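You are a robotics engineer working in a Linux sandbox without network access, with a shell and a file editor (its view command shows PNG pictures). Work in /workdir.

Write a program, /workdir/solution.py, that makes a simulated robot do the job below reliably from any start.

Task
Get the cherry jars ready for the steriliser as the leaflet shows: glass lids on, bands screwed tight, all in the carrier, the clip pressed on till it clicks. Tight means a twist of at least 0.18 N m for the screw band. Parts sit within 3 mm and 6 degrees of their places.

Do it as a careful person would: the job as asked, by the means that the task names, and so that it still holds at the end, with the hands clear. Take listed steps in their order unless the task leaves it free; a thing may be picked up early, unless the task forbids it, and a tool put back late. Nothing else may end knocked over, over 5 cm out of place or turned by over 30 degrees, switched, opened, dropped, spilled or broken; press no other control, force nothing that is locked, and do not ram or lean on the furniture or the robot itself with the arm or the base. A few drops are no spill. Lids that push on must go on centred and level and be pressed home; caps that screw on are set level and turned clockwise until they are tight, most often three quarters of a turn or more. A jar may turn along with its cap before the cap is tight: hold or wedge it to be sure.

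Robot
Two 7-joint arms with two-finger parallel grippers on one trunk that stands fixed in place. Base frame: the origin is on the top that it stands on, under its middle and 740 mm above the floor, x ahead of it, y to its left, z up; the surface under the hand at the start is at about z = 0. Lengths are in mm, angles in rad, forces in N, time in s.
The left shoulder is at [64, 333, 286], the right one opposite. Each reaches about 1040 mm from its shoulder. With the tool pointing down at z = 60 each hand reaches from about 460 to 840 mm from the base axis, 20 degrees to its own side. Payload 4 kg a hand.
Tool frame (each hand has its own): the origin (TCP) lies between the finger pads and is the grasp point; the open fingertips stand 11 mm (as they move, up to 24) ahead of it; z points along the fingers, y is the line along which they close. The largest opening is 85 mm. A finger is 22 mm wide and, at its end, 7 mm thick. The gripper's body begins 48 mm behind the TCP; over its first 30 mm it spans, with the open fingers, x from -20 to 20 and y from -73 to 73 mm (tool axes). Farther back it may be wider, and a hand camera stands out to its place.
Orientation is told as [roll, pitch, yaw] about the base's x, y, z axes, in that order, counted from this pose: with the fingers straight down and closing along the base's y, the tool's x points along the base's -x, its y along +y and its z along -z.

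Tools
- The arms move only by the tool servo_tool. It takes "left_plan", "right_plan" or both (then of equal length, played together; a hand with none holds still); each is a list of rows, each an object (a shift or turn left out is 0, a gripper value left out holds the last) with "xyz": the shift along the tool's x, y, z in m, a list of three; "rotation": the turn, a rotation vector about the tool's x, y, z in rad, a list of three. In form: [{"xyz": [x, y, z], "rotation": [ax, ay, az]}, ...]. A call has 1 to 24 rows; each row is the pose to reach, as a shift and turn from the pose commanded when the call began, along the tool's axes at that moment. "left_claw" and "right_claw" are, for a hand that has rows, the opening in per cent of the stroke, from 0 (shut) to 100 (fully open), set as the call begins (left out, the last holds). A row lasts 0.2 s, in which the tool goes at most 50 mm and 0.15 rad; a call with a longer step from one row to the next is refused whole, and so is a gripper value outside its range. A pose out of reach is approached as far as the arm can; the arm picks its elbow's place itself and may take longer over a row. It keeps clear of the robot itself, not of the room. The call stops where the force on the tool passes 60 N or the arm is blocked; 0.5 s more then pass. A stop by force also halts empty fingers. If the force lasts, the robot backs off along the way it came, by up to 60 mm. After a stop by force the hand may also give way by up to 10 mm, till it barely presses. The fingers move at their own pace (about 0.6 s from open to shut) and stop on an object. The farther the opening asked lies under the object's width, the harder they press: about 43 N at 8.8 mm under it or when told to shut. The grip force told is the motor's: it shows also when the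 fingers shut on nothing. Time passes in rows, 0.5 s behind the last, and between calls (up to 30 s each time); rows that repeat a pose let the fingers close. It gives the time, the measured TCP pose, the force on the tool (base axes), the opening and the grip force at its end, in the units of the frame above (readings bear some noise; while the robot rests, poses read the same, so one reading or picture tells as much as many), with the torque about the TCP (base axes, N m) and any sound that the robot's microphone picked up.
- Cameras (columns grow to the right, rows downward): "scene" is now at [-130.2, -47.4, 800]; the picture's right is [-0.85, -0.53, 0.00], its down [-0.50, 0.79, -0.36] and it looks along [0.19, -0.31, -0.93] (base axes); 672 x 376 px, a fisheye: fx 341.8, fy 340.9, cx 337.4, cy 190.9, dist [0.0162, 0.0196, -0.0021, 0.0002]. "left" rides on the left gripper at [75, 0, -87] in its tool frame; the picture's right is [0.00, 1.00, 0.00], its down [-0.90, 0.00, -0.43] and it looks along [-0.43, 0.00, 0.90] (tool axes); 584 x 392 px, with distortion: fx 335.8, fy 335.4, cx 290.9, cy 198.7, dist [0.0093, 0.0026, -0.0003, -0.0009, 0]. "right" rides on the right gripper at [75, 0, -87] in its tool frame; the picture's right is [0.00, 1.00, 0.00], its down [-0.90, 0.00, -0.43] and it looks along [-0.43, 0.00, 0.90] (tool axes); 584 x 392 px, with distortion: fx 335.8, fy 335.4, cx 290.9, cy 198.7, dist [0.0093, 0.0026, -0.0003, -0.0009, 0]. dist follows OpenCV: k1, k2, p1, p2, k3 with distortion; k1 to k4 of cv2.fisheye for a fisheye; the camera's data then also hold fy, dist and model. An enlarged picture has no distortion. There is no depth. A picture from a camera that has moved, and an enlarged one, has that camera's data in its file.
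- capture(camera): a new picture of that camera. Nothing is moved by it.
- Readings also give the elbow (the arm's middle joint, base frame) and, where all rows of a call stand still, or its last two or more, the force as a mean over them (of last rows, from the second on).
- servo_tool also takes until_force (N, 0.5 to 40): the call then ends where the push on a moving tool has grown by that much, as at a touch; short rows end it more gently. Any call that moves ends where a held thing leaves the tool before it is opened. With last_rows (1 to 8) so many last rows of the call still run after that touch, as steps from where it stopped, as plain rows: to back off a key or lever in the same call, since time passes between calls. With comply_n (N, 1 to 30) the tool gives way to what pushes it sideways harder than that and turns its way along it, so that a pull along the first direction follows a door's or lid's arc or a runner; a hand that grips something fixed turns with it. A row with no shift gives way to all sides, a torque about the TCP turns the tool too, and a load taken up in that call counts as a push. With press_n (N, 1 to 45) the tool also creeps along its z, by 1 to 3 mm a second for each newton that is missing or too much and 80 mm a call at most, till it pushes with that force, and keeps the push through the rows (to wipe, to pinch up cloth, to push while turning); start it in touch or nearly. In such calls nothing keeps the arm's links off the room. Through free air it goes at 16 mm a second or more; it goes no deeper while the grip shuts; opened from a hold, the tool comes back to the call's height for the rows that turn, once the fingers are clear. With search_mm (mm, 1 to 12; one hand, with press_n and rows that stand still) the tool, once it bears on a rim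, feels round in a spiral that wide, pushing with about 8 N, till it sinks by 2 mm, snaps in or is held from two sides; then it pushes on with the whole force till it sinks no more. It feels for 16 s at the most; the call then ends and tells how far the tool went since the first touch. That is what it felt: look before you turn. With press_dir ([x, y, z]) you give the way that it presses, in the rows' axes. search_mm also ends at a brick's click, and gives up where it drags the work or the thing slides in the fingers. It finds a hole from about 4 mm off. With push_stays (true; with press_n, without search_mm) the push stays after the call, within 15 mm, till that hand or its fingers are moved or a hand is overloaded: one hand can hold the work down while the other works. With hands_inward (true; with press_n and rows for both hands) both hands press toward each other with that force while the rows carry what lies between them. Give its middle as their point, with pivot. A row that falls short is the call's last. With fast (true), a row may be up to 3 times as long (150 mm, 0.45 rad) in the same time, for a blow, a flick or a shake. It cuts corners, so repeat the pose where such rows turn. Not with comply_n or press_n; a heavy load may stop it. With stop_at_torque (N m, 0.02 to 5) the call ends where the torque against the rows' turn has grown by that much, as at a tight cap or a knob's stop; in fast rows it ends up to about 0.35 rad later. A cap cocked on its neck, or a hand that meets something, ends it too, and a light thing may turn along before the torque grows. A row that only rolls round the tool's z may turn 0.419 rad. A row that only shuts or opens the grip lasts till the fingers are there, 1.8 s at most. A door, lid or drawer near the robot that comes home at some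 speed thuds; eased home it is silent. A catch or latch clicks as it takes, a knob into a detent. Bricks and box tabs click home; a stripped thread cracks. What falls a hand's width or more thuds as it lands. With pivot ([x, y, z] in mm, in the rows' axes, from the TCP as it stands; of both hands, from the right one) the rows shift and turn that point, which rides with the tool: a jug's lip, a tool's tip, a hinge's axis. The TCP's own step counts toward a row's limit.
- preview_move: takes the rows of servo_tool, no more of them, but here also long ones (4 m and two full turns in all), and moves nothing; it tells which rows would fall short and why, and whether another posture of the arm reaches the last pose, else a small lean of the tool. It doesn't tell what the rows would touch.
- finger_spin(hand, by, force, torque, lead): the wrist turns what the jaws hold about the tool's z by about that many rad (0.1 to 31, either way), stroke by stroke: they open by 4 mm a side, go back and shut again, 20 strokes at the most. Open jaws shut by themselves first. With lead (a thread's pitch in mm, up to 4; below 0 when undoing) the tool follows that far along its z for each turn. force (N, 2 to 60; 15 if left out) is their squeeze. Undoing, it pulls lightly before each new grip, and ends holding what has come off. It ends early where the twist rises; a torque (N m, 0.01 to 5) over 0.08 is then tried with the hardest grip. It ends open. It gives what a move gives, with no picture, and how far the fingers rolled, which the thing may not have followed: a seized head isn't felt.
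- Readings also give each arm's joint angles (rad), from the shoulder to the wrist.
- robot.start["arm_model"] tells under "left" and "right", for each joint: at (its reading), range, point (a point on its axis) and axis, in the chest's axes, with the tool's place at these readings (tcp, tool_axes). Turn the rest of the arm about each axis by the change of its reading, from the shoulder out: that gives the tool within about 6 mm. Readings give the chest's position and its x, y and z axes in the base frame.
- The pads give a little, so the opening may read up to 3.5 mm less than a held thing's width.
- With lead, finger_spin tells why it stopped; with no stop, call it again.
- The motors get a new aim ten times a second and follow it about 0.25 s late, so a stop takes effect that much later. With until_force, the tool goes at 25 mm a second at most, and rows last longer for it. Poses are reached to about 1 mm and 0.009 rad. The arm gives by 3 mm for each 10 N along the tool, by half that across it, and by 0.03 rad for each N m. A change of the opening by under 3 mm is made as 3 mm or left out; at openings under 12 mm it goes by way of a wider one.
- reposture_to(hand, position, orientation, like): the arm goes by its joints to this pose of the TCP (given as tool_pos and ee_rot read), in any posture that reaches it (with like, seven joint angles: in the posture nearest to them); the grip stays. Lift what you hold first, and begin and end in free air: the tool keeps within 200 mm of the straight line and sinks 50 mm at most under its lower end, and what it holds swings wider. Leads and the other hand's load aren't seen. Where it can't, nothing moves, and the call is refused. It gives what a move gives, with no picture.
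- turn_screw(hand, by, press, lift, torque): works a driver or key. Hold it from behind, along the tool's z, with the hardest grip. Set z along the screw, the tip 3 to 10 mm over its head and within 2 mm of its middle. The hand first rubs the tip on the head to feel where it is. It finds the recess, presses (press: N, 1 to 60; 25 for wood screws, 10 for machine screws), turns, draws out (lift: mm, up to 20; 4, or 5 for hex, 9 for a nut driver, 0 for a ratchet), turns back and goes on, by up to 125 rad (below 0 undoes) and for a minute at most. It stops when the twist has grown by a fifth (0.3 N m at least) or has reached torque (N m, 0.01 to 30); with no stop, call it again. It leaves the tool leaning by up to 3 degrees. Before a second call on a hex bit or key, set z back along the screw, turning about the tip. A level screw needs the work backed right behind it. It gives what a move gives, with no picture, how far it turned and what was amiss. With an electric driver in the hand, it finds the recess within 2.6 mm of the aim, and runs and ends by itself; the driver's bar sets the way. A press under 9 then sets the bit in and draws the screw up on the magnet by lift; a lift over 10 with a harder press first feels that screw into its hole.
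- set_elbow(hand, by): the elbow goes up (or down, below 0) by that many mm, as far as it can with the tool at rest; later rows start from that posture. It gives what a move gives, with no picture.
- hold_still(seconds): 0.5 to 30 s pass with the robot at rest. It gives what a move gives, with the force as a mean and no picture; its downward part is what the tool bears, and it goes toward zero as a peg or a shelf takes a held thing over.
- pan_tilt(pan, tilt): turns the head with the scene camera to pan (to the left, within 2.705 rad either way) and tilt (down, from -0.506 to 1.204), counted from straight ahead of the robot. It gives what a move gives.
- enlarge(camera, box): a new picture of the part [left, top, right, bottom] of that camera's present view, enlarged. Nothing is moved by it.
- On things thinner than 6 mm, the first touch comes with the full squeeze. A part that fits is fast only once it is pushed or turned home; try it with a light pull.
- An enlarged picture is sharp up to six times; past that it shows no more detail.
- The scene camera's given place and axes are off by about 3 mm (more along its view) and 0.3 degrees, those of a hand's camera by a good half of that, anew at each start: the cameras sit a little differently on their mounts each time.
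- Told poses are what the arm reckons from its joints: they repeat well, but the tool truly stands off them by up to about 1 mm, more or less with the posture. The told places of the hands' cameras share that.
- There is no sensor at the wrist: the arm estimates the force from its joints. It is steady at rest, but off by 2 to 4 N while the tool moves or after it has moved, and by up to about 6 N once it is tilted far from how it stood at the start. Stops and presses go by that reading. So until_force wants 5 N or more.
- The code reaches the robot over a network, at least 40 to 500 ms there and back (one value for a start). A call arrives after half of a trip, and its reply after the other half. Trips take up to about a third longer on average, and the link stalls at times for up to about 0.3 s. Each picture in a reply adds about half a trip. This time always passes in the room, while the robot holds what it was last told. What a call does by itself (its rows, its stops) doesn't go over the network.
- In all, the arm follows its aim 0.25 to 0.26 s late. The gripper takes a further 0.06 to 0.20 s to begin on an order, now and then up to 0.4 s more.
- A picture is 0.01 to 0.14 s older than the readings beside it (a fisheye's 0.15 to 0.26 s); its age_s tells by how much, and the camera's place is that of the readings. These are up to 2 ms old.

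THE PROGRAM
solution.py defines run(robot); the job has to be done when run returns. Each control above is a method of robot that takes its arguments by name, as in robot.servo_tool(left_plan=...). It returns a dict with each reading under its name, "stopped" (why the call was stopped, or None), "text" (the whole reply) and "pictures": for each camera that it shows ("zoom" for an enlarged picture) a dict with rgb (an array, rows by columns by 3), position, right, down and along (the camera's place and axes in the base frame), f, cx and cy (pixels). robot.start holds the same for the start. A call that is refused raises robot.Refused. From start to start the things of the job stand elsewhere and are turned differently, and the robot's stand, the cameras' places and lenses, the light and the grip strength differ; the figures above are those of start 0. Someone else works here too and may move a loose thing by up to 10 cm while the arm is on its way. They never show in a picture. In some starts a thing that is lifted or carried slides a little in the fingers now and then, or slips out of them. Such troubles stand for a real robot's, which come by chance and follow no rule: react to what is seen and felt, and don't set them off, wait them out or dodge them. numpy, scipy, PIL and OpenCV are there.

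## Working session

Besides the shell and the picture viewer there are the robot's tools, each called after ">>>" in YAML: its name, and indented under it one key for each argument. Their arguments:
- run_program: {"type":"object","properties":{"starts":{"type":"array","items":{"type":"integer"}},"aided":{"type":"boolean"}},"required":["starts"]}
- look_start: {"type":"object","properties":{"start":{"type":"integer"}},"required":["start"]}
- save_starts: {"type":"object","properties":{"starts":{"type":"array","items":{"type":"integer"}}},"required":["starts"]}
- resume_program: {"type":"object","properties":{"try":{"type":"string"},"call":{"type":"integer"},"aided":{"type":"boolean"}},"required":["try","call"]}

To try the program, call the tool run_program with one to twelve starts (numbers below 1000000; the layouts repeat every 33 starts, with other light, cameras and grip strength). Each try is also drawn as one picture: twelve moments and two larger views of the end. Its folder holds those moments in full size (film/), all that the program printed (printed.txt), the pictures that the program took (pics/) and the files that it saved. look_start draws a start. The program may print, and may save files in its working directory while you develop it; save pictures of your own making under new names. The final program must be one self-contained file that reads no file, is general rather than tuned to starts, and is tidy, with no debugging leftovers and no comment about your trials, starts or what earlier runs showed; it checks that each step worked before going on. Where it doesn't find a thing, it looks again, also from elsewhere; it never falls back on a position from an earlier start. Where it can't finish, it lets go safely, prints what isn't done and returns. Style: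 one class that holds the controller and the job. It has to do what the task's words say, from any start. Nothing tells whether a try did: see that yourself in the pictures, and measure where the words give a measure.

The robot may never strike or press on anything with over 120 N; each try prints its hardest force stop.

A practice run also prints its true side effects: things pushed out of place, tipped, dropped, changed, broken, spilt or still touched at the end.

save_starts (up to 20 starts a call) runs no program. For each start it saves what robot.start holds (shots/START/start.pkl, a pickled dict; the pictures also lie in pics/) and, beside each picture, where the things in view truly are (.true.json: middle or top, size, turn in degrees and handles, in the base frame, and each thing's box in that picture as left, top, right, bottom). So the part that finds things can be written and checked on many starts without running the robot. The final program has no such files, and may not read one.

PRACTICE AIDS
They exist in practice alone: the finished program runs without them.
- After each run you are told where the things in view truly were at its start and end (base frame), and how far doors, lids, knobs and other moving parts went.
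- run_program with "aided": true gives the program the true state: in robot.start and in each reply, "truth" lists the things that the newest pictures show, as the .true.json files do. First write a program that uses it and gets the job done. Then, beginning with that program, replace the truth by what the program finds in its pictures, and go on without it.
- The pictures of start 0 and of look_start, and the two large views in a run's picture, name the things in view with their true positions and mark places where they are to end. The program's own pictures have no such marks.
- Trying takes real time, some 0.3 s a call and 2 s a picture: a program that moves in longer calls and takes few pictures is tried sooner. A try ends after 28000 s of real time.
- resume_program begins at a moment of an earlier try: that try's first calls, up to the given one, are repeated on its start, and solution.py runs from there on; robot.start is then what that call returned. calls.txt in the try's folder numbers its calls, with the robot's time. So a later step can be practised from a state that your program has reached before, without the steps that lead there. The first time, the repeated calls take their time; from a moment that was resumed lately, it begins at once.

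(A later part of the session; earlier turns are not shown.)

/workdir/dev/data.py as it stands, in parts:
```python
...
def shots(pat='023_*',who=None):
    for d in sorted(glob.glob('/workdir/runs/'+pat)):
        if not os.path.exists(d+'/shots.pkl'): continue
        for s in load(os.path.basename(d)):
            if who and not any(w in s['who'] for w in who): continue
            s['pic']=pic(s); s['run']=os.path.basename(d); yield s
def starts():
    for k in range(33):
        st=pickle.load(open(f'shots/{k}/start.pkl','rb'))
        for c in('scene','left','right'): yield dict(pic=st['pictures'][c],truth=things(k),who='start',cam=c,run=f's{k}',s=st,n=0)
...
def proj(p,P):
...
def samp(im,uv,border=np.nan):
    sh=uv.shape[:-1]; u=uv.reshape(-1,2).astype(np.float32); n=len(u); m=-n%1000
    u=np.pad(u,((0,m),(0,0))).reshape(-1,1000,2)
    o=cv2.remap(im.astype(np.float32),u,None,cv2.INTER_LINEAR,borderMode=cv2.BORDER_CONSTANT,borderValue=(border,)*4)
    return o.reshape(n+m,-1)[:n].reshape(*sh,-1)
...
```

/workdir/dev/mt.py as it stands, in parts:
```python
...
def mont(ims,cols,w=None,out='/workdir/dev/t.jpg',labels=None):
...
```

```bash
cd /workdir && for f in dev/aided.py dev/log.py dev/build.sh dev/sh.py dev/mt.py dev/data.py dev/mock.py dev/mockall.sh; do echo "=== $f"; cat $f; done; cat /tmp/rz.py
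```

```text
=== dev/aided.py
class Dev(Logged):
    def on_table(self,p): return np.ones(len(p),bool)
    def setcar(self):
        for t in self.truth:
            if t['name']=='jar carrier':
                a=np.radians(t['yaw'])+np.pi/2
                if self.carrier is not None: a=self.carrier[2]+self.wrap(3*(a-self.carrier[2]))/3
                self.carrier=np.r_[t['centre'][:2],a]
                for k,r in enumerate(self.rings): b=a+k*2*np.pi/3; r.at=self.carrier[:2]+47.5*np.array([np.cos(b),np.sin(b)])
    def survey(self):
        T={}
        for hand in SIDE: self.park(hand)
        for c in('left','right',-1.4,0,1.4):
            if not isinstance(c,str): self.call('pan_tilt',pan=c,tilt=1.2 if c else 1.0); c='scene'
            self.truth=[]; self.picture(c)
            for t in self.truth: T[(t['name'],tuple(t['centre']))]=t
        self.truth=list(T.values()); self.setcar(); self.loose=[]; self.leaflets=[]; self.clutter=[]
        for t in self.truth:
            c=np.array(t['centre']); a=np.radians(t['yaw'])
            if t['name'] in NM and (t['foot_top_z'][0]<2 or np.linalg.norm(c[:2]-self.carrier[:2])>90): self.loose.append(SimpleNamespace(kind=NM[t['name']],at=np.r_[c[:2],0]))
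            if 'leaflet' in t['name']:
                f=a+np.pi/2; self.leaflets.append((*(c[:2]-96.5*np.array([np.cos(f),np.sin(f)])),f))
        self.say('SURVEY',self.tr('jar','lid','band','clip'))
    def near(self,name,p,lim):
        L=[t for t in self.truth if NM.get(t['name'])==name]
        L=[np.r_[t['centre'][:2],t['centre'][2]-KINDS[name].height/2,t['tilt']] for t in L]
        L=[l for l in L if np.linalg.norm(l[:3]-p)<lim]
        return min(L,key=lambda l:np.linalg.norm(l[:3]-p)) if L else None
    def find_loose(self,pic,part):
        l=self.near(part.kind,part.at,130); self.say('LOOSE',part.kind,part.at,l)
        return None if l is None else np.r_[l[:2],0]
    def find_held(self,pic,hand,name):
        k=KINDS[name]; p,R=self.tool(hand); nom=p+R[:,2]*k.depth-[0,0,k.nip+3*abs(self.pose(hand)[4])]
        l=self.near(name,nom,40); self.say('HELD',name,None if l is None else (np.round((l[:3]-nom),1),l[3]))
        return nom if l is None or np.linalg.norm(l[:3]-nom)<1.3 else l[:3]
    def find_top(self,pic,ring):
        l=self.near(ring.holds[-1],np.r_[ring.at,KINDS[ring.holds[-1]].seat],25); self.say('TOP',ring.at,l)
        return np.r_[ring.at,0] if l is None else l[:3]
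    def find_goal(self,pic,goal,name):
        if goal.foot[2]==0: return goal.foot
        self.setcar()
        if name=='clip': return np.r_[self.carrier[:2],goal.foot[2]]
        if name=='jar': return np.r_[goal.ring.at,goal.foot[2]]
        return np.r_[self.find_top(pic,goal.ring)[:2],goal.foot[2]]
    def check_put(self,pic,goal,name,high):
        l=self.near(name,goal.foot,60); self.say('PUT',name,'high',round(high,1),goal.foot.round(1),l)
        return True
=== dev/log.py


# ---- development logging ----
import pickle, sys, time as _time
NM={'cherry jar':'jar','glass lid':'lid','screw band':'band','spring clip':'clip'}
class Logged(JarPacker):
    def __init__(self,robot):
        self.log=open('log.txt','w'); self.n=0; self.truth=[]; self.shots=[]
        if 'arm_model' not in robot.start: robot.start['arm_model']=pickle.load(open('/workdir/shots/16/start.pkl','rb'))['arm_model']
        super().__init__(robot)
    def say(self,*a): print(*a,file=self.log,flush=True)
    def call(self,control,**a):
        f=sys._getframe(1); names=[]
        while f and len(names)<4: names.append(f.f_code.co_name); f=f.f_back
        names='<'.join(n for n in names if n not in('<genexpr>','run','<module>','_run_code','follow','move'))
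        self.n+=1
        try: r=super().call(control,**a)
        except self.robot.Refused as e:
            self.say(self.n,names,control,'REFUSED',e); self.n-=0; raise
        if r.get('truth'): self.truth=r['truth']
        h=a.get('hand') or ('left' if 'left_plan' in a else 'right' if 'right_plan' in a else None)
        ex=[l[:260] for l in r['text'].split('\n') if l and not l.startswith(('left_','right_','time','chest','head','left joints','right joints'))]
        op={k:(round(v,1) if isinstance(v,float) else v) for k,v in a.items() if not k.endswith('_plan') and k not in('hand','position','like','orientation')}
        if control=='capture':
            p=dict(r['pictures'][a['camera']]); p['rgb']=cv2.imencode('.jpg',p['rgb'],[1,96])[1]
            pickle.dump(dict(n=self.n,who=names,cam=a['camera'],pic=p,truth=r.get('truth'),s={k:v for k,v in self.state.items() if k not in('pictures','arm_model','truth','text')}),open('shots.pkl','ab'))
            self.say(self.n,names,'PIC',a['camera'])
        elif h and control!='preview_move':
            s=self.state; self.say(self.n,f"{s['time']:.0f}s",names,h[0].upper(),len(a.get(h+'_plan',[])),op,s[h+'_tool_pos'],s[h+'_ee_rot'],'F',s[h+'_force'],'Tz',s[h+'_wrist_torque'][2],'w',s[h+'_width'],ex or '')
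        else: self.say(self.n,names,control,op,ex)
        return r
    def follow(self,hand,path,**o):
        e=super().follow(hand,path,**o)
        if not e and 'press_n' not in o: self.say('   err',np.round(self.tool(hand)[0]-path[-1,:3],1))
        return e
    def tr(self,*names):
        return [(t['name'].split()[-1],t['centre'],t['yaw'],t['tilt']) for t in self.truth if NM.get(t['name']) in names]
def run(robot):
    Dev(robot).run()
=== dev/build.sh
#!/bin/bash
# build.sh aided|log|final
cd /workdir
case $1 in
 aided) cat src/a_head.py src/b_kin.py src/c_plan.py src/d_move.py src/f_job.py dev/log.py dev/aided.py > solution.py;;
 log) cat src/*.py dev/log.py dev/watch.py > solution.py;;
 final) cat src/*.py > solution.py;;
esac
python -c "import ast;ast.parse(open('/workdir/solution.py').read())"
=== dev/sh.py
import pickle,cv2,numpy as np
def load(d):
    L=[]
    with open(f'/workdir/runs/{d}/shots.pkl','rb') as f:
        while True:
            try: s=pickle.load(f)
            except EOFError: break
            L.append(s)
    return L
def pic(s):
    p=dict(s['pic']); p['rgb']=cv2.imdecode(p['rgb'],1); return p
=== dev/mt.py
import cv2,numpy as np
def mont(ims,cols,w=None,out='/workdir/dev/t.jpg',labels=None):
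    o=[]
    for k,im in enumerate(ims):
        im=np.ascontiguousarray(im)
        if im.ndim==2: im=np.dstack([im]*3)
        im=np.clip(im,0,255).astype(np.uint8)
        if w: im=cv2.resize(im,(w,int(im.shape[0]*w/im.shape[1])),interpolation=cv2.INTER_AREA if w<im.shape[1] else cv2.INTER_CUBIC)
        if labels: im=im.copy(); cv2.putText(im,str(labels[k]),(3,14),0,0.45,(0,0,0),3); cv2.putText(im,str(labels[k]),(3,14),0,0.45,(255,255,0),1)
        o.append(im)
    H=max(i.shape[0] for i in o);W=max(i.shape[1] for i in o)
    o=[np.pad(i,((0,H-i.shape[0]),(0,W-i.shape[1]),(0,0))) for i in o]
    while len(o)%cols: o.append(o[0]*0)
    cv2.imwrite(out,np.vstack([np.hstack(o[i:i+cols]) for i in range(0,len(o),cols)])[...,::-1],[1,90])
=== dev/data.py
"""datasets: every item = dict(pic,truth,who,cam,run,s)"""
import sys,glob,pickle,json,os; sys.path.insert(0,'/workdir/dev')
import numpy as np,cv2
from sh import load,pic
from plotl import things
os.chdir('/workdir')
NM={'cherry jar':'jar','glass lid':'lid','screw band':'band','spring clip':'clip','jar carrier':'carrier'}
H={'jar':78,'lid':14,'band':21,'clip':28,'carrier':113}
def shots(pat='023_*',who=None):
    for d in sorted(glob.glob('/workdir/runs/'+pat)):
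        if not os.path.exists(d+'/shots.pkl'): continue
        for s in load(os.path.basename(d)):
            if who and not any(w in s['who'] for w in who): continue
            s['pic']=pic(s); s['run']=os.path.basename(d); yield s
def starts():
    for k in range(33):
        st=pickle.load(open(f'shots/{k}/start.pkl','rb'))
        for c in('scene','left','right'): yield dict(pic=st['pictures'][c],truth=things(k),who='start',cam=c,run=f's{k}',s=st,n=0)
def surveys():
    for d in sorted(glob.glob('/workdir/runs/021_*')):
        S=pickle.load(open(d+'/survey.pkl','rb'))
        for c,p in S['pics']: yield dict(pic=p,truth=S['truth'],who='survey',cam=c,run=os.path.basename(d),n=0)
def feet(s,name):
    T=s['truth']; T=T.values() if isinstance(T,dict) else T
    return [np.r_[t['centre'][:2],t['centre'][2]-H[name]/2,t['yaw'],t.get('tilt',0)] for t in T if NM.get(t['name'])==name]
def proj(p,P):
    d=(P-np.array(p['position']))@np.array([p['right'],p['down'],p['along']]).T
    x,y,z=d[...,0],d[...,1],d[...,2]; k=p.get('dist',[0]*5)
    if p.get('model')=='fisheye':
        r=np.hypot(x,y)+1e-9; t=np.arctan2(r,z); t2=t*t; s=t*(1+t2*(k[0]+t2*(k[1]+t2*(k[2]+t2*k[3]))))/r; x,y=x*s,y*s
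    else:
        z=np.maximum(z,1); x,y=x/z,y/z; r2=np.minimum(x*x+y*y,4); s=1+r2*(k[0]+r2*k[1])
        x,y=x*s+2*k[2]*x*y+k[3]*(r2+2*x*x),y*s+k[2]*(r2+2*y*y)+2*k[3]*x*y
    return np.stack([p['f']*x+p['cx'],p.get('fy',p['f'])*y+p['cy']],-1)
def samp(im,uv,border=np.nan):
    sh=uv.shape[:-1]; u=uv.reshape(-1,2).astype(np.float32); n=len(u); m=-n%1000
    u=np.pad(u,((0,m),(0,0))).reshape(-1,1000,2)
    o=cv2.remap(im.astype(np.float32),u,None,cv2.INTER_LINEAR,borderMode=cv2.BORDER_CONSTANT,borderValue=(border,)*4)
    return o.reshape(n+m,-1)[:n].reshape(*sh,-1)
def circ(c,r,z,n=48):
    a=np.arange(n)*2*np.pi/n; return np.c_[c[0]+r*np.cos(a),c[1]+r*np.sin(a),np.full(n,c[2]+z)]
=== dev/mock.py
"""kinematic mock: runs the whole job with truth perception; reports plans, routes, least margins"""
import sys,time,pickle,json; sys.path.insert(0,'/workdir/dev')
exec(''.join(open(f'/workdir/src/{n}.py').read() for n in('a_head','b_kin','c_plan','d_move','f_job')))
from plotl import things
NM={'cherry jar':'jar','glass lid':'lid','screw band':'band','spring clip':'clip'}
class Mock(JarPacker):
    def __init__(j,s,seed=0):
        st=pickle.load(open(f'/workdir/shots/{s}/start.pkl','rb')); super().__init__(SimpleNamespace(start=st,Refused=KeyError)); j.out=[]; j.t=0; j.nrep=0; j.rng=np.random.default_rng(seed)
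        for h in SIDE: j.aims[h]=tuple(v[0] for v in j.chain(h,j.joints(h)[None])[2:]); j.setq(h,j.joints(h))
        for t in things(s):
            c=np.array(t['centre']); a=np.radians(t['yaw'])
            if t['name'] in NM: j.loose.append(SimpleNamespace(kind=NM[t['name']],at=np.r_[c[:2],0]))
            if t['name']=='jar carrier':
                if seed: a=j.rng.uniform(0,7)
                j.carrier=np.r_[c[:2],a+np.pi/2]
                for k,r in enumerate(j.rings): b=a+np.pi/2+k*2*np.pi/3; r.at=c[:2]+47.5*np.array([np.cos(b),np.sin(b)])
            if t['name']=='jar leaflet':
                f=a+np.pi/2; d=np.array([np.cos(f),np.sin(f)]); j.leaflets.append((*(c[:2]-96.5*d),f)); j.leaflets.append((*(c[:2]-96.5*d+790*np.array([-d[1],d[0]])),f))
        if s==5: j.loose.append(SimpleNamespace(kind='lid',at=np.array([182,-445,0.])))
        if s==27: j.loose.append(SimpleNamespace(kind='lid',at=np.array([270,-609,0.])))
        j.clutter=[]
        if seed:
            for p in j.loose:
                for _ in range(20):
                    n=p.at+np.r_[j.rng.uniform(-60,60,2),0]
                    if j.distance(n[None]+[0,0,5],[p])[0]>KINDS[p.kind].radius+12: p.at=n; break
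        j.clutter=[UNSEEN]
    def setq(j,h,q):
        _,_,p,R=j.chain(h,q[None]); j.state.update({h+'_joint angles':q,h+'_tool_pos':p[0],h+'_ee_rot':Rotation.from_matrix(R[0]@DOWN).as_euler('xyz')})
    def call(j,c,**a):
        r={'stopped':None,'text':'','pictures':{k:None for k in('left','right','scene')}}
        if c=='reposture_to': j.t+=2+2*np.abs(j.joints(a['hand'])-a['like']).max(); j.nrep+=1; j.setq(a['hand'],np.array(a['like']))
        if c=='servo_tool':
            h='left' if 'left_plan' in a else 'right'; p,R=j.aims[h]; q=j.joints(h)[None]; last=(np.zeros(3),np.eye(3))
            for row in a[h+'_plan']:
                d=np.array(row.get('xyz',[0,0,0]))*1000; T=Rotation.from_rotvec(row.get('rotation',[0,0,0])).as_matrix(); w=Rotation.from_matrix(last[1].T@T).as_rotvec()
                assert np.linalg.norm(d-last[0])<=50.01 and (np.linalg.norm(w)<=0.15 or (np.linalg.norm(d-last[0])<1e-3 and np.abs(w[:2]).max()<1e-4 and abs(w[2])<0.419)),('step',d-last[0],w); last=(d,T)
                A=R@T; q,e=j.pursue(h,q,np.r_[p+R@d,np.arctan2(-A[0,1],A[1,1]),np.arctan2(A[2,0],-A[2,2])][None],4); j.t+=0.2
                lim=j.arms[h].limits
                if e[0]>0.02 or (q<lim[:,0]).any() or (q>lim[:,1]).any(): j.out.append('LIMIT:'+sys._getframe(2).f_code.co_name+sys._getframe(3).f_code.co_name); break
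            j.t+=0.8; j.setq(h,q[0])
            if h+'_claw' in a: j.state[h+'_width']=a[h+'_claw']*.85 or j.w
            if 'stop_at_torque' in a: r['stopped']='torque'
        return r
    def on_table(j,p): return np.ones(len(p),bool)
    def survey(j):
        for h in SIDE: j.park(h)
        j.clutter=[]
    def find_loose(j,pic,part): j.w=KINDS[part.kind].width; return part.at
    def find_held(j,pic,hand,name):
        k=KINDS[name]; p,R=j.tool(hand); return p+R[:,2]*k.depth-[0,0,k.nip+3*abs(j.pose(hand)[4])]
    def find_top(j,pic,ring): return np.r_[ring.at,77]
    def find_goal(j,pic,goal,name): return goal.foot
    def check_put(j,*a): return True
    def take(j,p,part):
        j.out.append(('~' if p.goal.foot[2]==0 else '')+f'{part.kind[0]}{p.hand[0].upper()}'+(f'{p.take[4]:+.1f}' if p.take[4] else '')+(f'h{p.path[:,2].max():.0f}' if p.path[:,2].max()>215 else '')); return super().take(p,part)
    def plan_twists(j,ring):
        for p in super().plan_twists(ring):
            j.out.append(f'T{p.top.hand[0]}:{np.round(p.shift).astype(int).tolist() if p.shift[0] else p.shift[2]}/{p.hold.room:.0f}{"-" if p.hold.grip[4]<0 else ""}'); yield p
    def plan_route(j,*a):
        r=super().plan_route(*a)
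        if r is None: j.out.append('noroute')
        elif len(r)>1 and sys._getframe(1).f_code.co_name=='travel': j.out.append('v'*(len(r)-1))
        return r
if __name__=='__main__':
    for s in map(int,sys.argv[1:]):
        t0=time.time(); j=Mock(s%33,s//33); j.run(); print(s,' '.join(j.out),f'| {j.t:.0f}s rep{j.nrep} cpu{time.time()-t0:.0f}',flush=True)
=== dev/mockall.sh
#!/bin/bash
cd /workdir; export OMP_NUM_THREADS=1; a=${1:-0}; b=${2:-32}
(python dev/mock.py $(seq $a 2 $b) > /tmp/a.txt 2>&1 &  python dev/mock.py $(seq $((a+1)) 2 $b) > /tmp/b.txt 2>&1; wait); cat /tmp/a.txt /tmp/b.txt
import sys; sys.path.insert(0,'/workdir/dev')
from data import *; from mt import mont
def grads(p):
    g=cv2.GaussianBlur(p['rgb'].astype(np.float32),(0,0),0.8); return cv2.Sobel(g,-1,1,0,scale=1/8),cv2.Sobel(g,-1,0,1,scale=1/8)
def resp(p,G,P,N):
    uv=proj(p,P); T=np.cross([0,0,1.],N); t=proj(p,P+T*.5)-uv; t/=np.linalg.norm(t,axis=-1,keepdims=True)+1e-9
    e=np.linalg.norm(samp(G[0],uv,0)*t[...,1:]-samp(G[1],uv,0)*t[...,:1],axis=-1); return e/(e+8)
a=np.arange(72)*2*np.pi/72; U=np.c_[np.cos(a),np.sin(a),0*a]
GUESS={'jar':[(20,66),(19.5,78)],'lid':[(23,14)],'band':[(26,21),(16.5,21)],'clip':[(52,3),(13.5,28),(4.3,28)],'carrier':[(83,14)]}
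RR={'jar':(12,32,-2,84),'lid':(12,32,-6,22),'band':(12,32,-6,28),'clip':(0,58,-6,34),'carrier':(70,92,-6,26),'ring':(20,36,-4,34)}
acc={k:[] for k in RR}
for s in shots(who=('take','put')):
    if s['run'][-2:] in('37','40'): continue
    p=s['pic']; tcp=np.array(s['s'][s['cam']+'_tool_pos']); G=None
    for k in GUESS:
        for f in feet(s,k):
            if f[4]>2 or f[2]>2: continue
            if k=='carrier':
                if 'put' not in s['who'] or np.hypot(*(f[:2]-tcp[:2]))>60 or tcp[2]>160: continue
            elif 'take' not in s['who'] or np.hypot(*(f[:2]-tcp[:2]))>12: continue
            G=G or grads(p); f[2]=0
            dx=np.stack(np.meshgrid(*[np.arange(-5,5.1,.25)]*2,[0]),-1).reshape(-1,3)
            P=np.vstack([U*r+[0,0,z] for r,z in GUESS[k]]); N=np.vstack([U]*len(GUESS[k]))
            c=f[:3]+dx[resp(p,G,f[:3]+dx[:,None]+P,N).mean(1).argmax()]
            def rz(k,c):
                r0,r1,z0,z1=RR[k]; r=np.arange(r0,r1,.2); z=np.arange(z0,z1,.5)[::-1]
                d=np.array(p['position'])-c; d[2]=0; d/=np.linalg.norm(d); m=U@d
                e=resp(p,G,c+r[None,:,None,None]*U+z[:,None,None,None]*np.array([0,0,1.]),U)
                acc[k].append(np.stack([e[...,m>.6].mean(-1),e[...,abs(m)<.5].mean(-1),e[...,m<-.6].mean(-1)],-1))
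            if k!='carrier': rz(k,c)
            else:
                rz(k,c)
                R=[c+47.5*np.array([np.cos(b),np.sin(b),0]) for b in np.radians(f[3]+90+np.arange(3)*120)]
                q=min(R,key=lambda q:np.hypot(*(q[:2]-tcp[:2])))
                if s['s'][s['cam']+'_width']<55: rz('ring',q)
ims=[]
for k,v in acc.items():
    m=np.mean(v,0); print(k,len(v)); m=np.clip((m-.1)/(np.quantile(m,.998)-.1),0,1)**2*255; r0,r1,z0,z1=RR[k]
    S=28 if k!='clip' else 10; Z=7 if k=='jar' else 14
    im=cv2.resize(m,(int((r1-r0)*S),int((z1-z0)*Z))).astype(np.uint8).copy()
    for r in range(r0,r1,2 if k!='clip' else 4): x=int((r-r0+.1)*S); cv2.line(im,(x,0),(x,8),(255,255,255)); cv2.putText(im,str(r),(x,20),0,.4,(255,255,255))
    for z in range(z0,z1,4): y=int((z1-z-.25)*Z); cv2.line(im,(0,y),(8,y),(255,255,255)); cv2.putText(im,str(z),(10,y+4),0,.4,(255,255,255))
    ims.append(im)
mont(ims,3)
```

View /workdir/start0/pics/000_scene.png

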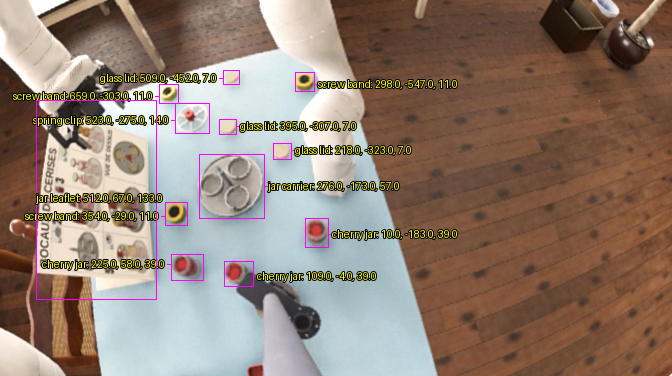

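```bash
cd /workdir && sed -i "s/    if s\['run'\]\[-2:\] in('37','40'): continue/    if s['run'][-2:] in('37','40') or 'survey' in s['who']: continue/" /tmp/rz.py && time python /tmp/rz.py
```

```text
jar 35
lid 33
band 28
clip 6
carrier 59
ring 29
real	0m35.454s
user	0m30.677s
sys	0m6.474s
```

View /workdir/dev/t.jpg

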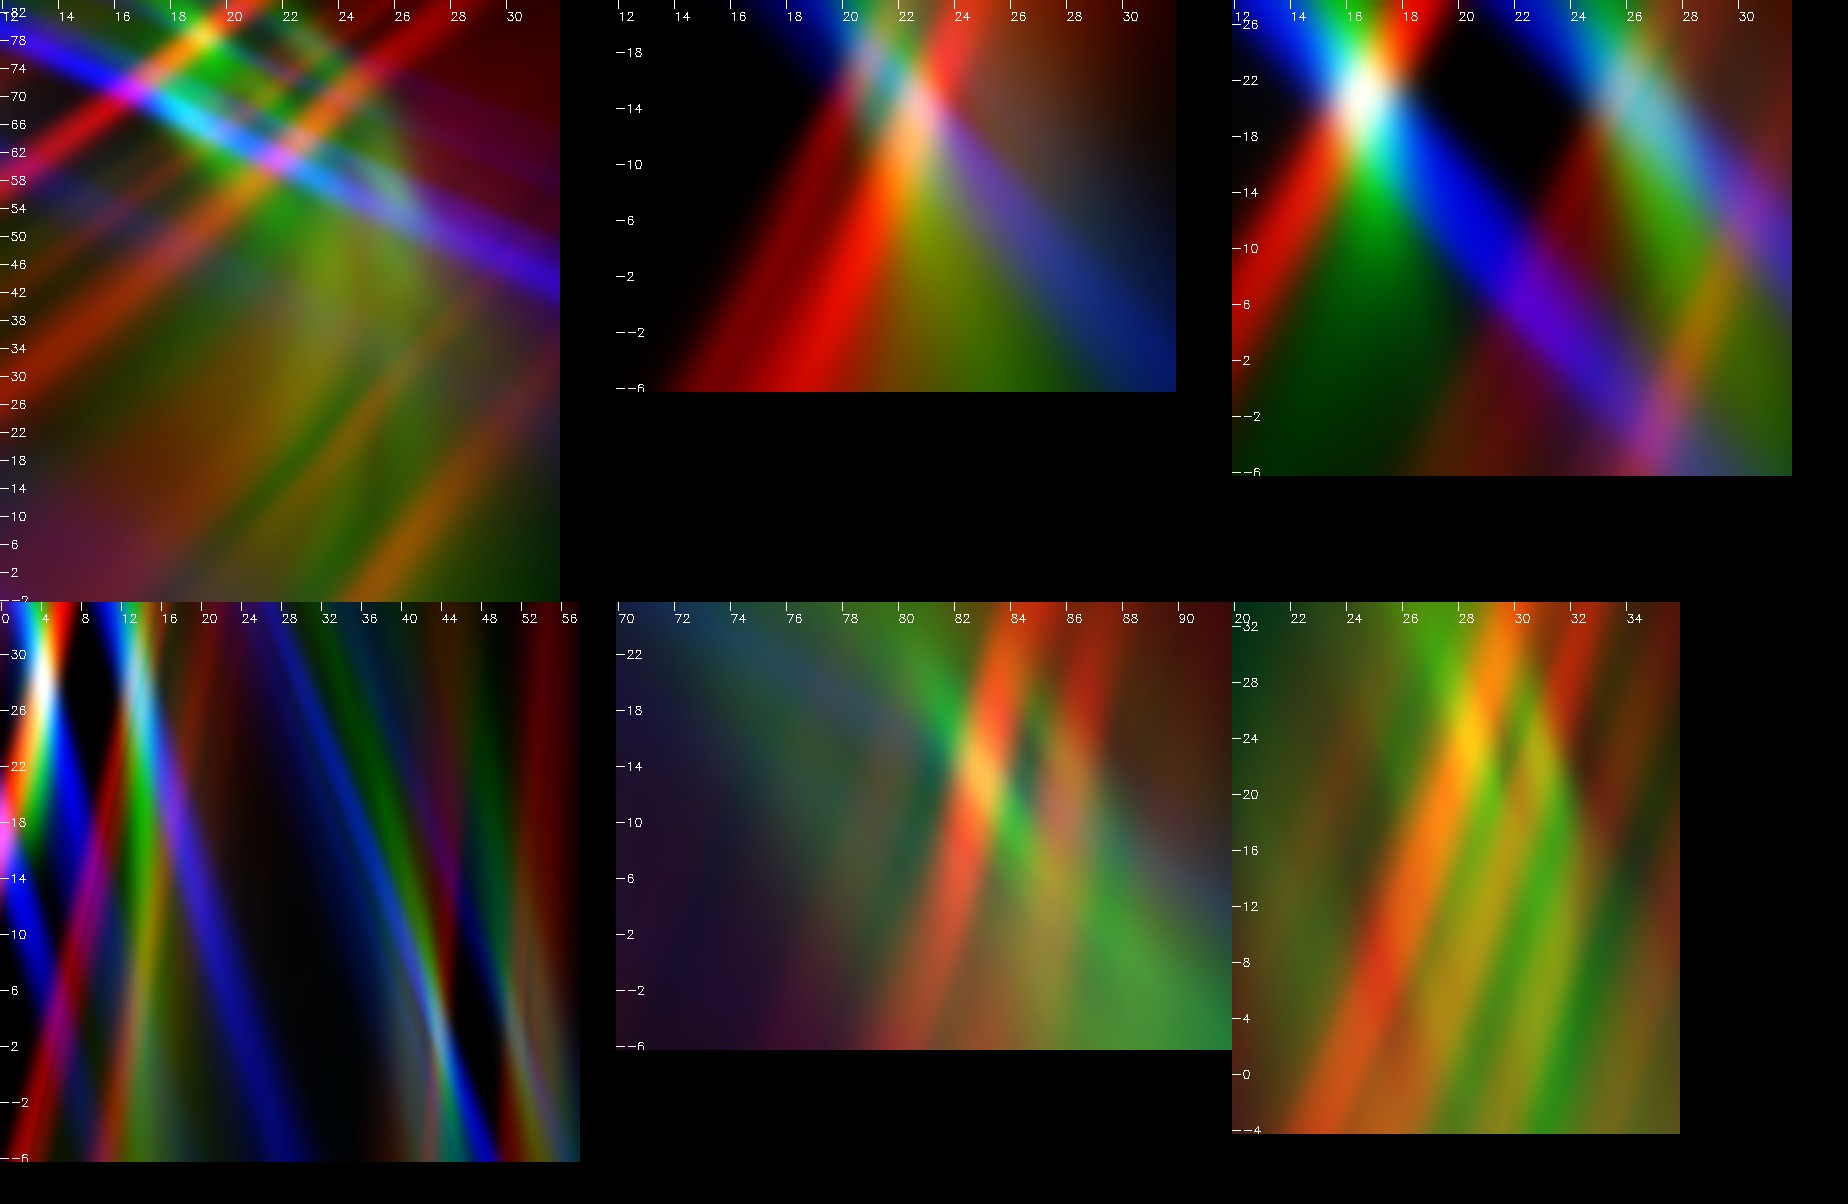

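```bash
cd /workdir && cat > /tmp/v.py <<'E'
import sys; sys.path.insert(0,'/workdir/dev')
from data import *; from mt import mont
S=[s for s in shots('023_start34') if 'survey' not in s['who']]
for i,s in enumerate(S): print(i,s['n'],s['who'],s['cam'],np.round(s['s'][s['cam']+'_tool_pos']),s['s'][s['cam']+'_width'])
E
python /tmp/v.py
```

```text
0 16 picture<take<fetch right [425. 114. 140.] 72.5
1 22 picture<put<fetch right [248.  77. 144.] 52.0
2 28 picture<put<fetch right [248.  77. 145.] 64.0
3 33 picture<take<fetch right [402. 236. 139.] 72.0
4 39 picture<put<fetch right [167.  59. 144.] 50.9
5 45 picture<put<fetch right [169.  58. 146.] 64.0
6 50 picture<take<fetch right [245. 314. 140.] 72.0
7 56 picture<put<fetch right [224.  -2. 144.] 52.0
8 62 picture<put<fetch right [224.  -1. 144.] 64.0
9 70 picture<take<fetch left [ 14. -93. 118.] 66.5
10 76 picture<put<fetch left [225.  -3. 194.] 46.0
11 82 picture<put<fetch left [225.  -4. 194.] 58.3
12 86 picture<take<fetch left [ 170. -206.  118.] 66.5
13 96 picture<take<fetch left [ 170. -206.  118.] 66.0
14 101 picture<take<fetch left [ 160. -151.  117.] 66.0
15 107 picture<put<fetch left [247.  77. 194.] 45.1
16 113 picture<put<fetch left [248.  78. 194.] 58.0
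17 117 picture<take<fetch left [ 233. -364.  118.] 66.0
18 123 picture<put<fetch left [165.  60. 194.] 45.1
19 129 picture<put<fetch left [166.  60. 194.] 58.0
20 133 picture<take<fetch left [404. -10. 117.] 74.0
21 139 picture<put<fetch left [224.  -0. 194.] 53.5
22 145 picture<put<fetch left [224.  -1. 194.] 66.5
23 149 picture<take<fetch left [  76. -182.  117.] 74.4
24 155 picture<put<fetch left [167.  59. 194.] 54.4
25 161 picture<put<fetch left [168.  58. 194.] 66.5
26 167 picture<take<fetch right [ 433. -320.  117.] 74.0
27 173 picture<put<fetch right [248.  78. 194.] 54.8
28 179 picture<put<fetch right [248.  78. 194.] 66.5
29 181 picture<run_down<screw right [223.  -1. 200.] 66.5
30 230 picture<tighten<screw left [224.  -1. 200.] 66.5
31 236 picture<tighten<screw right [246. -64.  65.] 70.3
32 239 picture<tighten<screw right [225.  -5.  47.] 50.4
33 241 picture<tighten<screw right [225.  -6.  47.] 50.4
34 247 picture<tighten<screw left [224.  -1. 201.] 64.3
35 252 picture<run_down<screw left [248.  78. 200.] 64.3
36 301 picture<tighten<screw right [248.  77. 200.] 70.3
37 307 picture<tighten<screw left [283. 137.  54.] 70.3
38 310 picture<tighten<screw left [250.  82.  47.] 50.9
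39 312 picture<tighten<screw left [250.  82.  47.] 50.9
40 318 picture<tighten<screw right [247.  78. 201.] 64.3
41 324 picture<run_down<screw right [168.  59. 199.] 64.3
42 369 picture<tighten<screw right [168.  59. 200.] 64.3
43 375 picture<tighten<screw left [215. 101. 165.] 70.8
44 378 picture<tighten<screw left [169.  62. 139.] 51.1
45 380 picture<tighten<screw left [169.  62. 139.] 51.1
46 388 picture<tighten<screw right [168.  58. 200.] 64.8
47 394 picture<take<fetch right [ 327. -194.  122.] 46.8
48 400 picture<put<fetch right [213.  45. 215.] 26.8
49 406 picture<put<fetch right [213.  45. 215.] 38.9
50 415 picture<press_clip right [213.  46. 216.] 85.2
```

```bash
cd /workdir && cat > /tmp/v.py <<'E'
import sys; sys.path.insert(0,'/workdir/dev')
from data import *; from mt import mont
S=[s for s in shots('023_start34') if 'survey' not in s['who']]
I=[0,1,7,8,9,10,11,20,21,22,47,48]
mont([S[i]['pic']['rgb'] for i in I],3,labels=I)
E
python /tmp/v.py
```

```text
(no output)
```

View /workdir/dev/t.jpg

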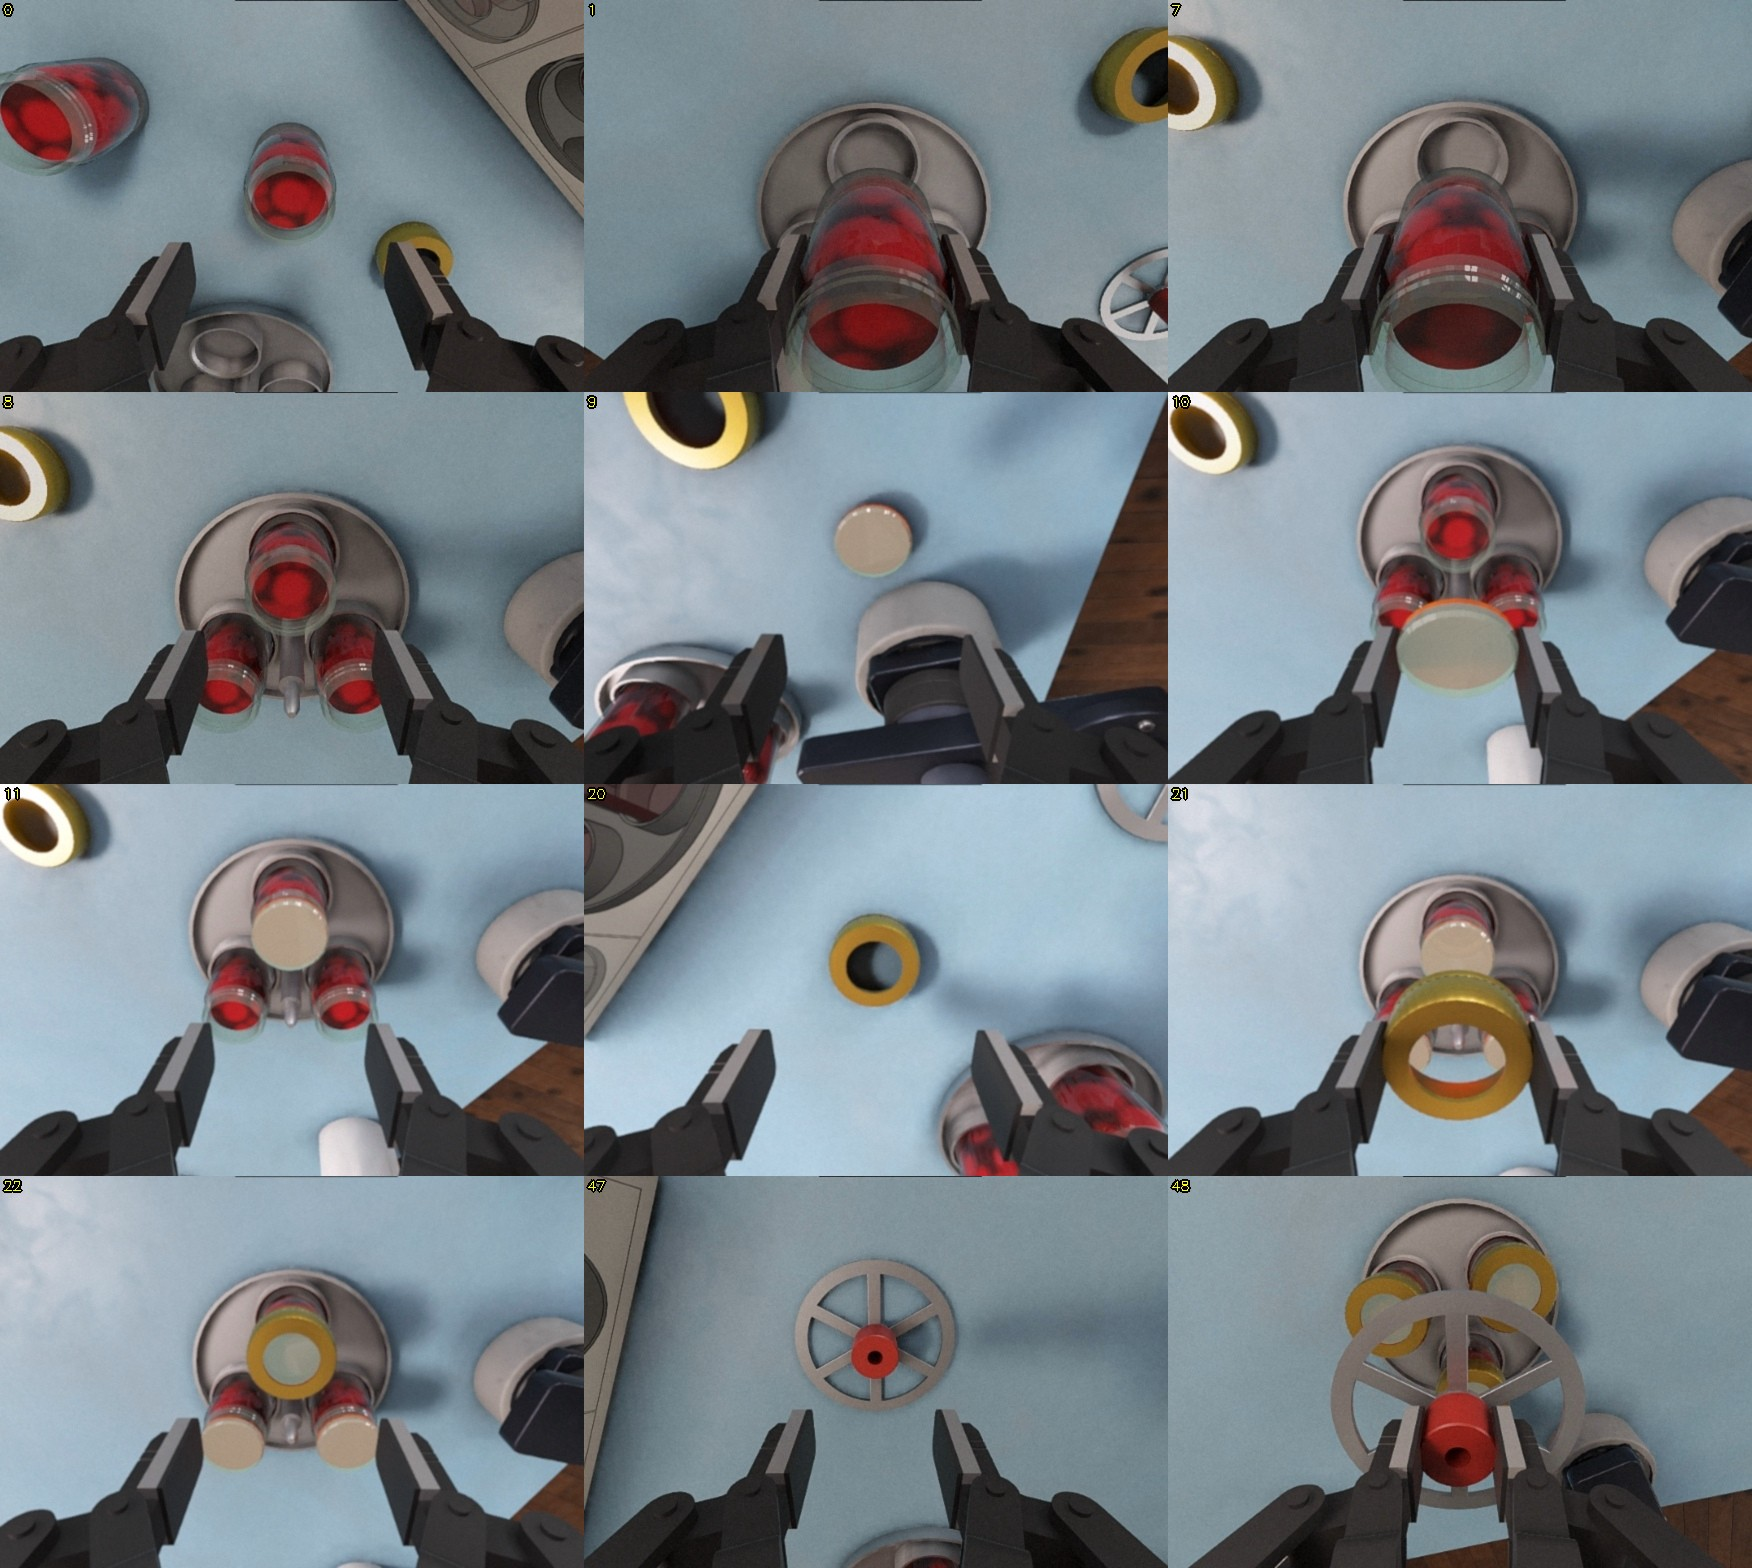

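```bash
cd /workdir && cat > /tmp/f.py <<'E'
import sys; sys.path.insert(0,'/workdir/dev')
from data import *; from mt import mont
from scipy.spatial.transform import Rotation
DOWN=np.diag([-1.,1,-1])
ims=[];acc=[]
for s in starts():
    if s['cam']=='scene': continue
    h=s['cam']; R=Rotation.from_euler('xyz',s['s'][h+'_ee_rot']).as_matrix()@DOWN; t=np.array(s['s'][h+'_tool_pos'])
    y,z=np.meshgrid(np.arange(-70,70,.2),np.arange(20,-50,-.2))
    P=t+np.stack([0*y+11,y,z],-1)@R.T
    im=samp(s['pic']['rgb'],proj(s['pic'],P),0); acc.append(im)
    if len(ims)<7: ims.append(im)
print(np.round(R.T@(np.array(s['pic']['position'])-t),1))
mont(ims+[np.mean(acc,0)],2)
E
python /tmp/f.py
```

```text
[ 74.9   0.3 -85.9]
```

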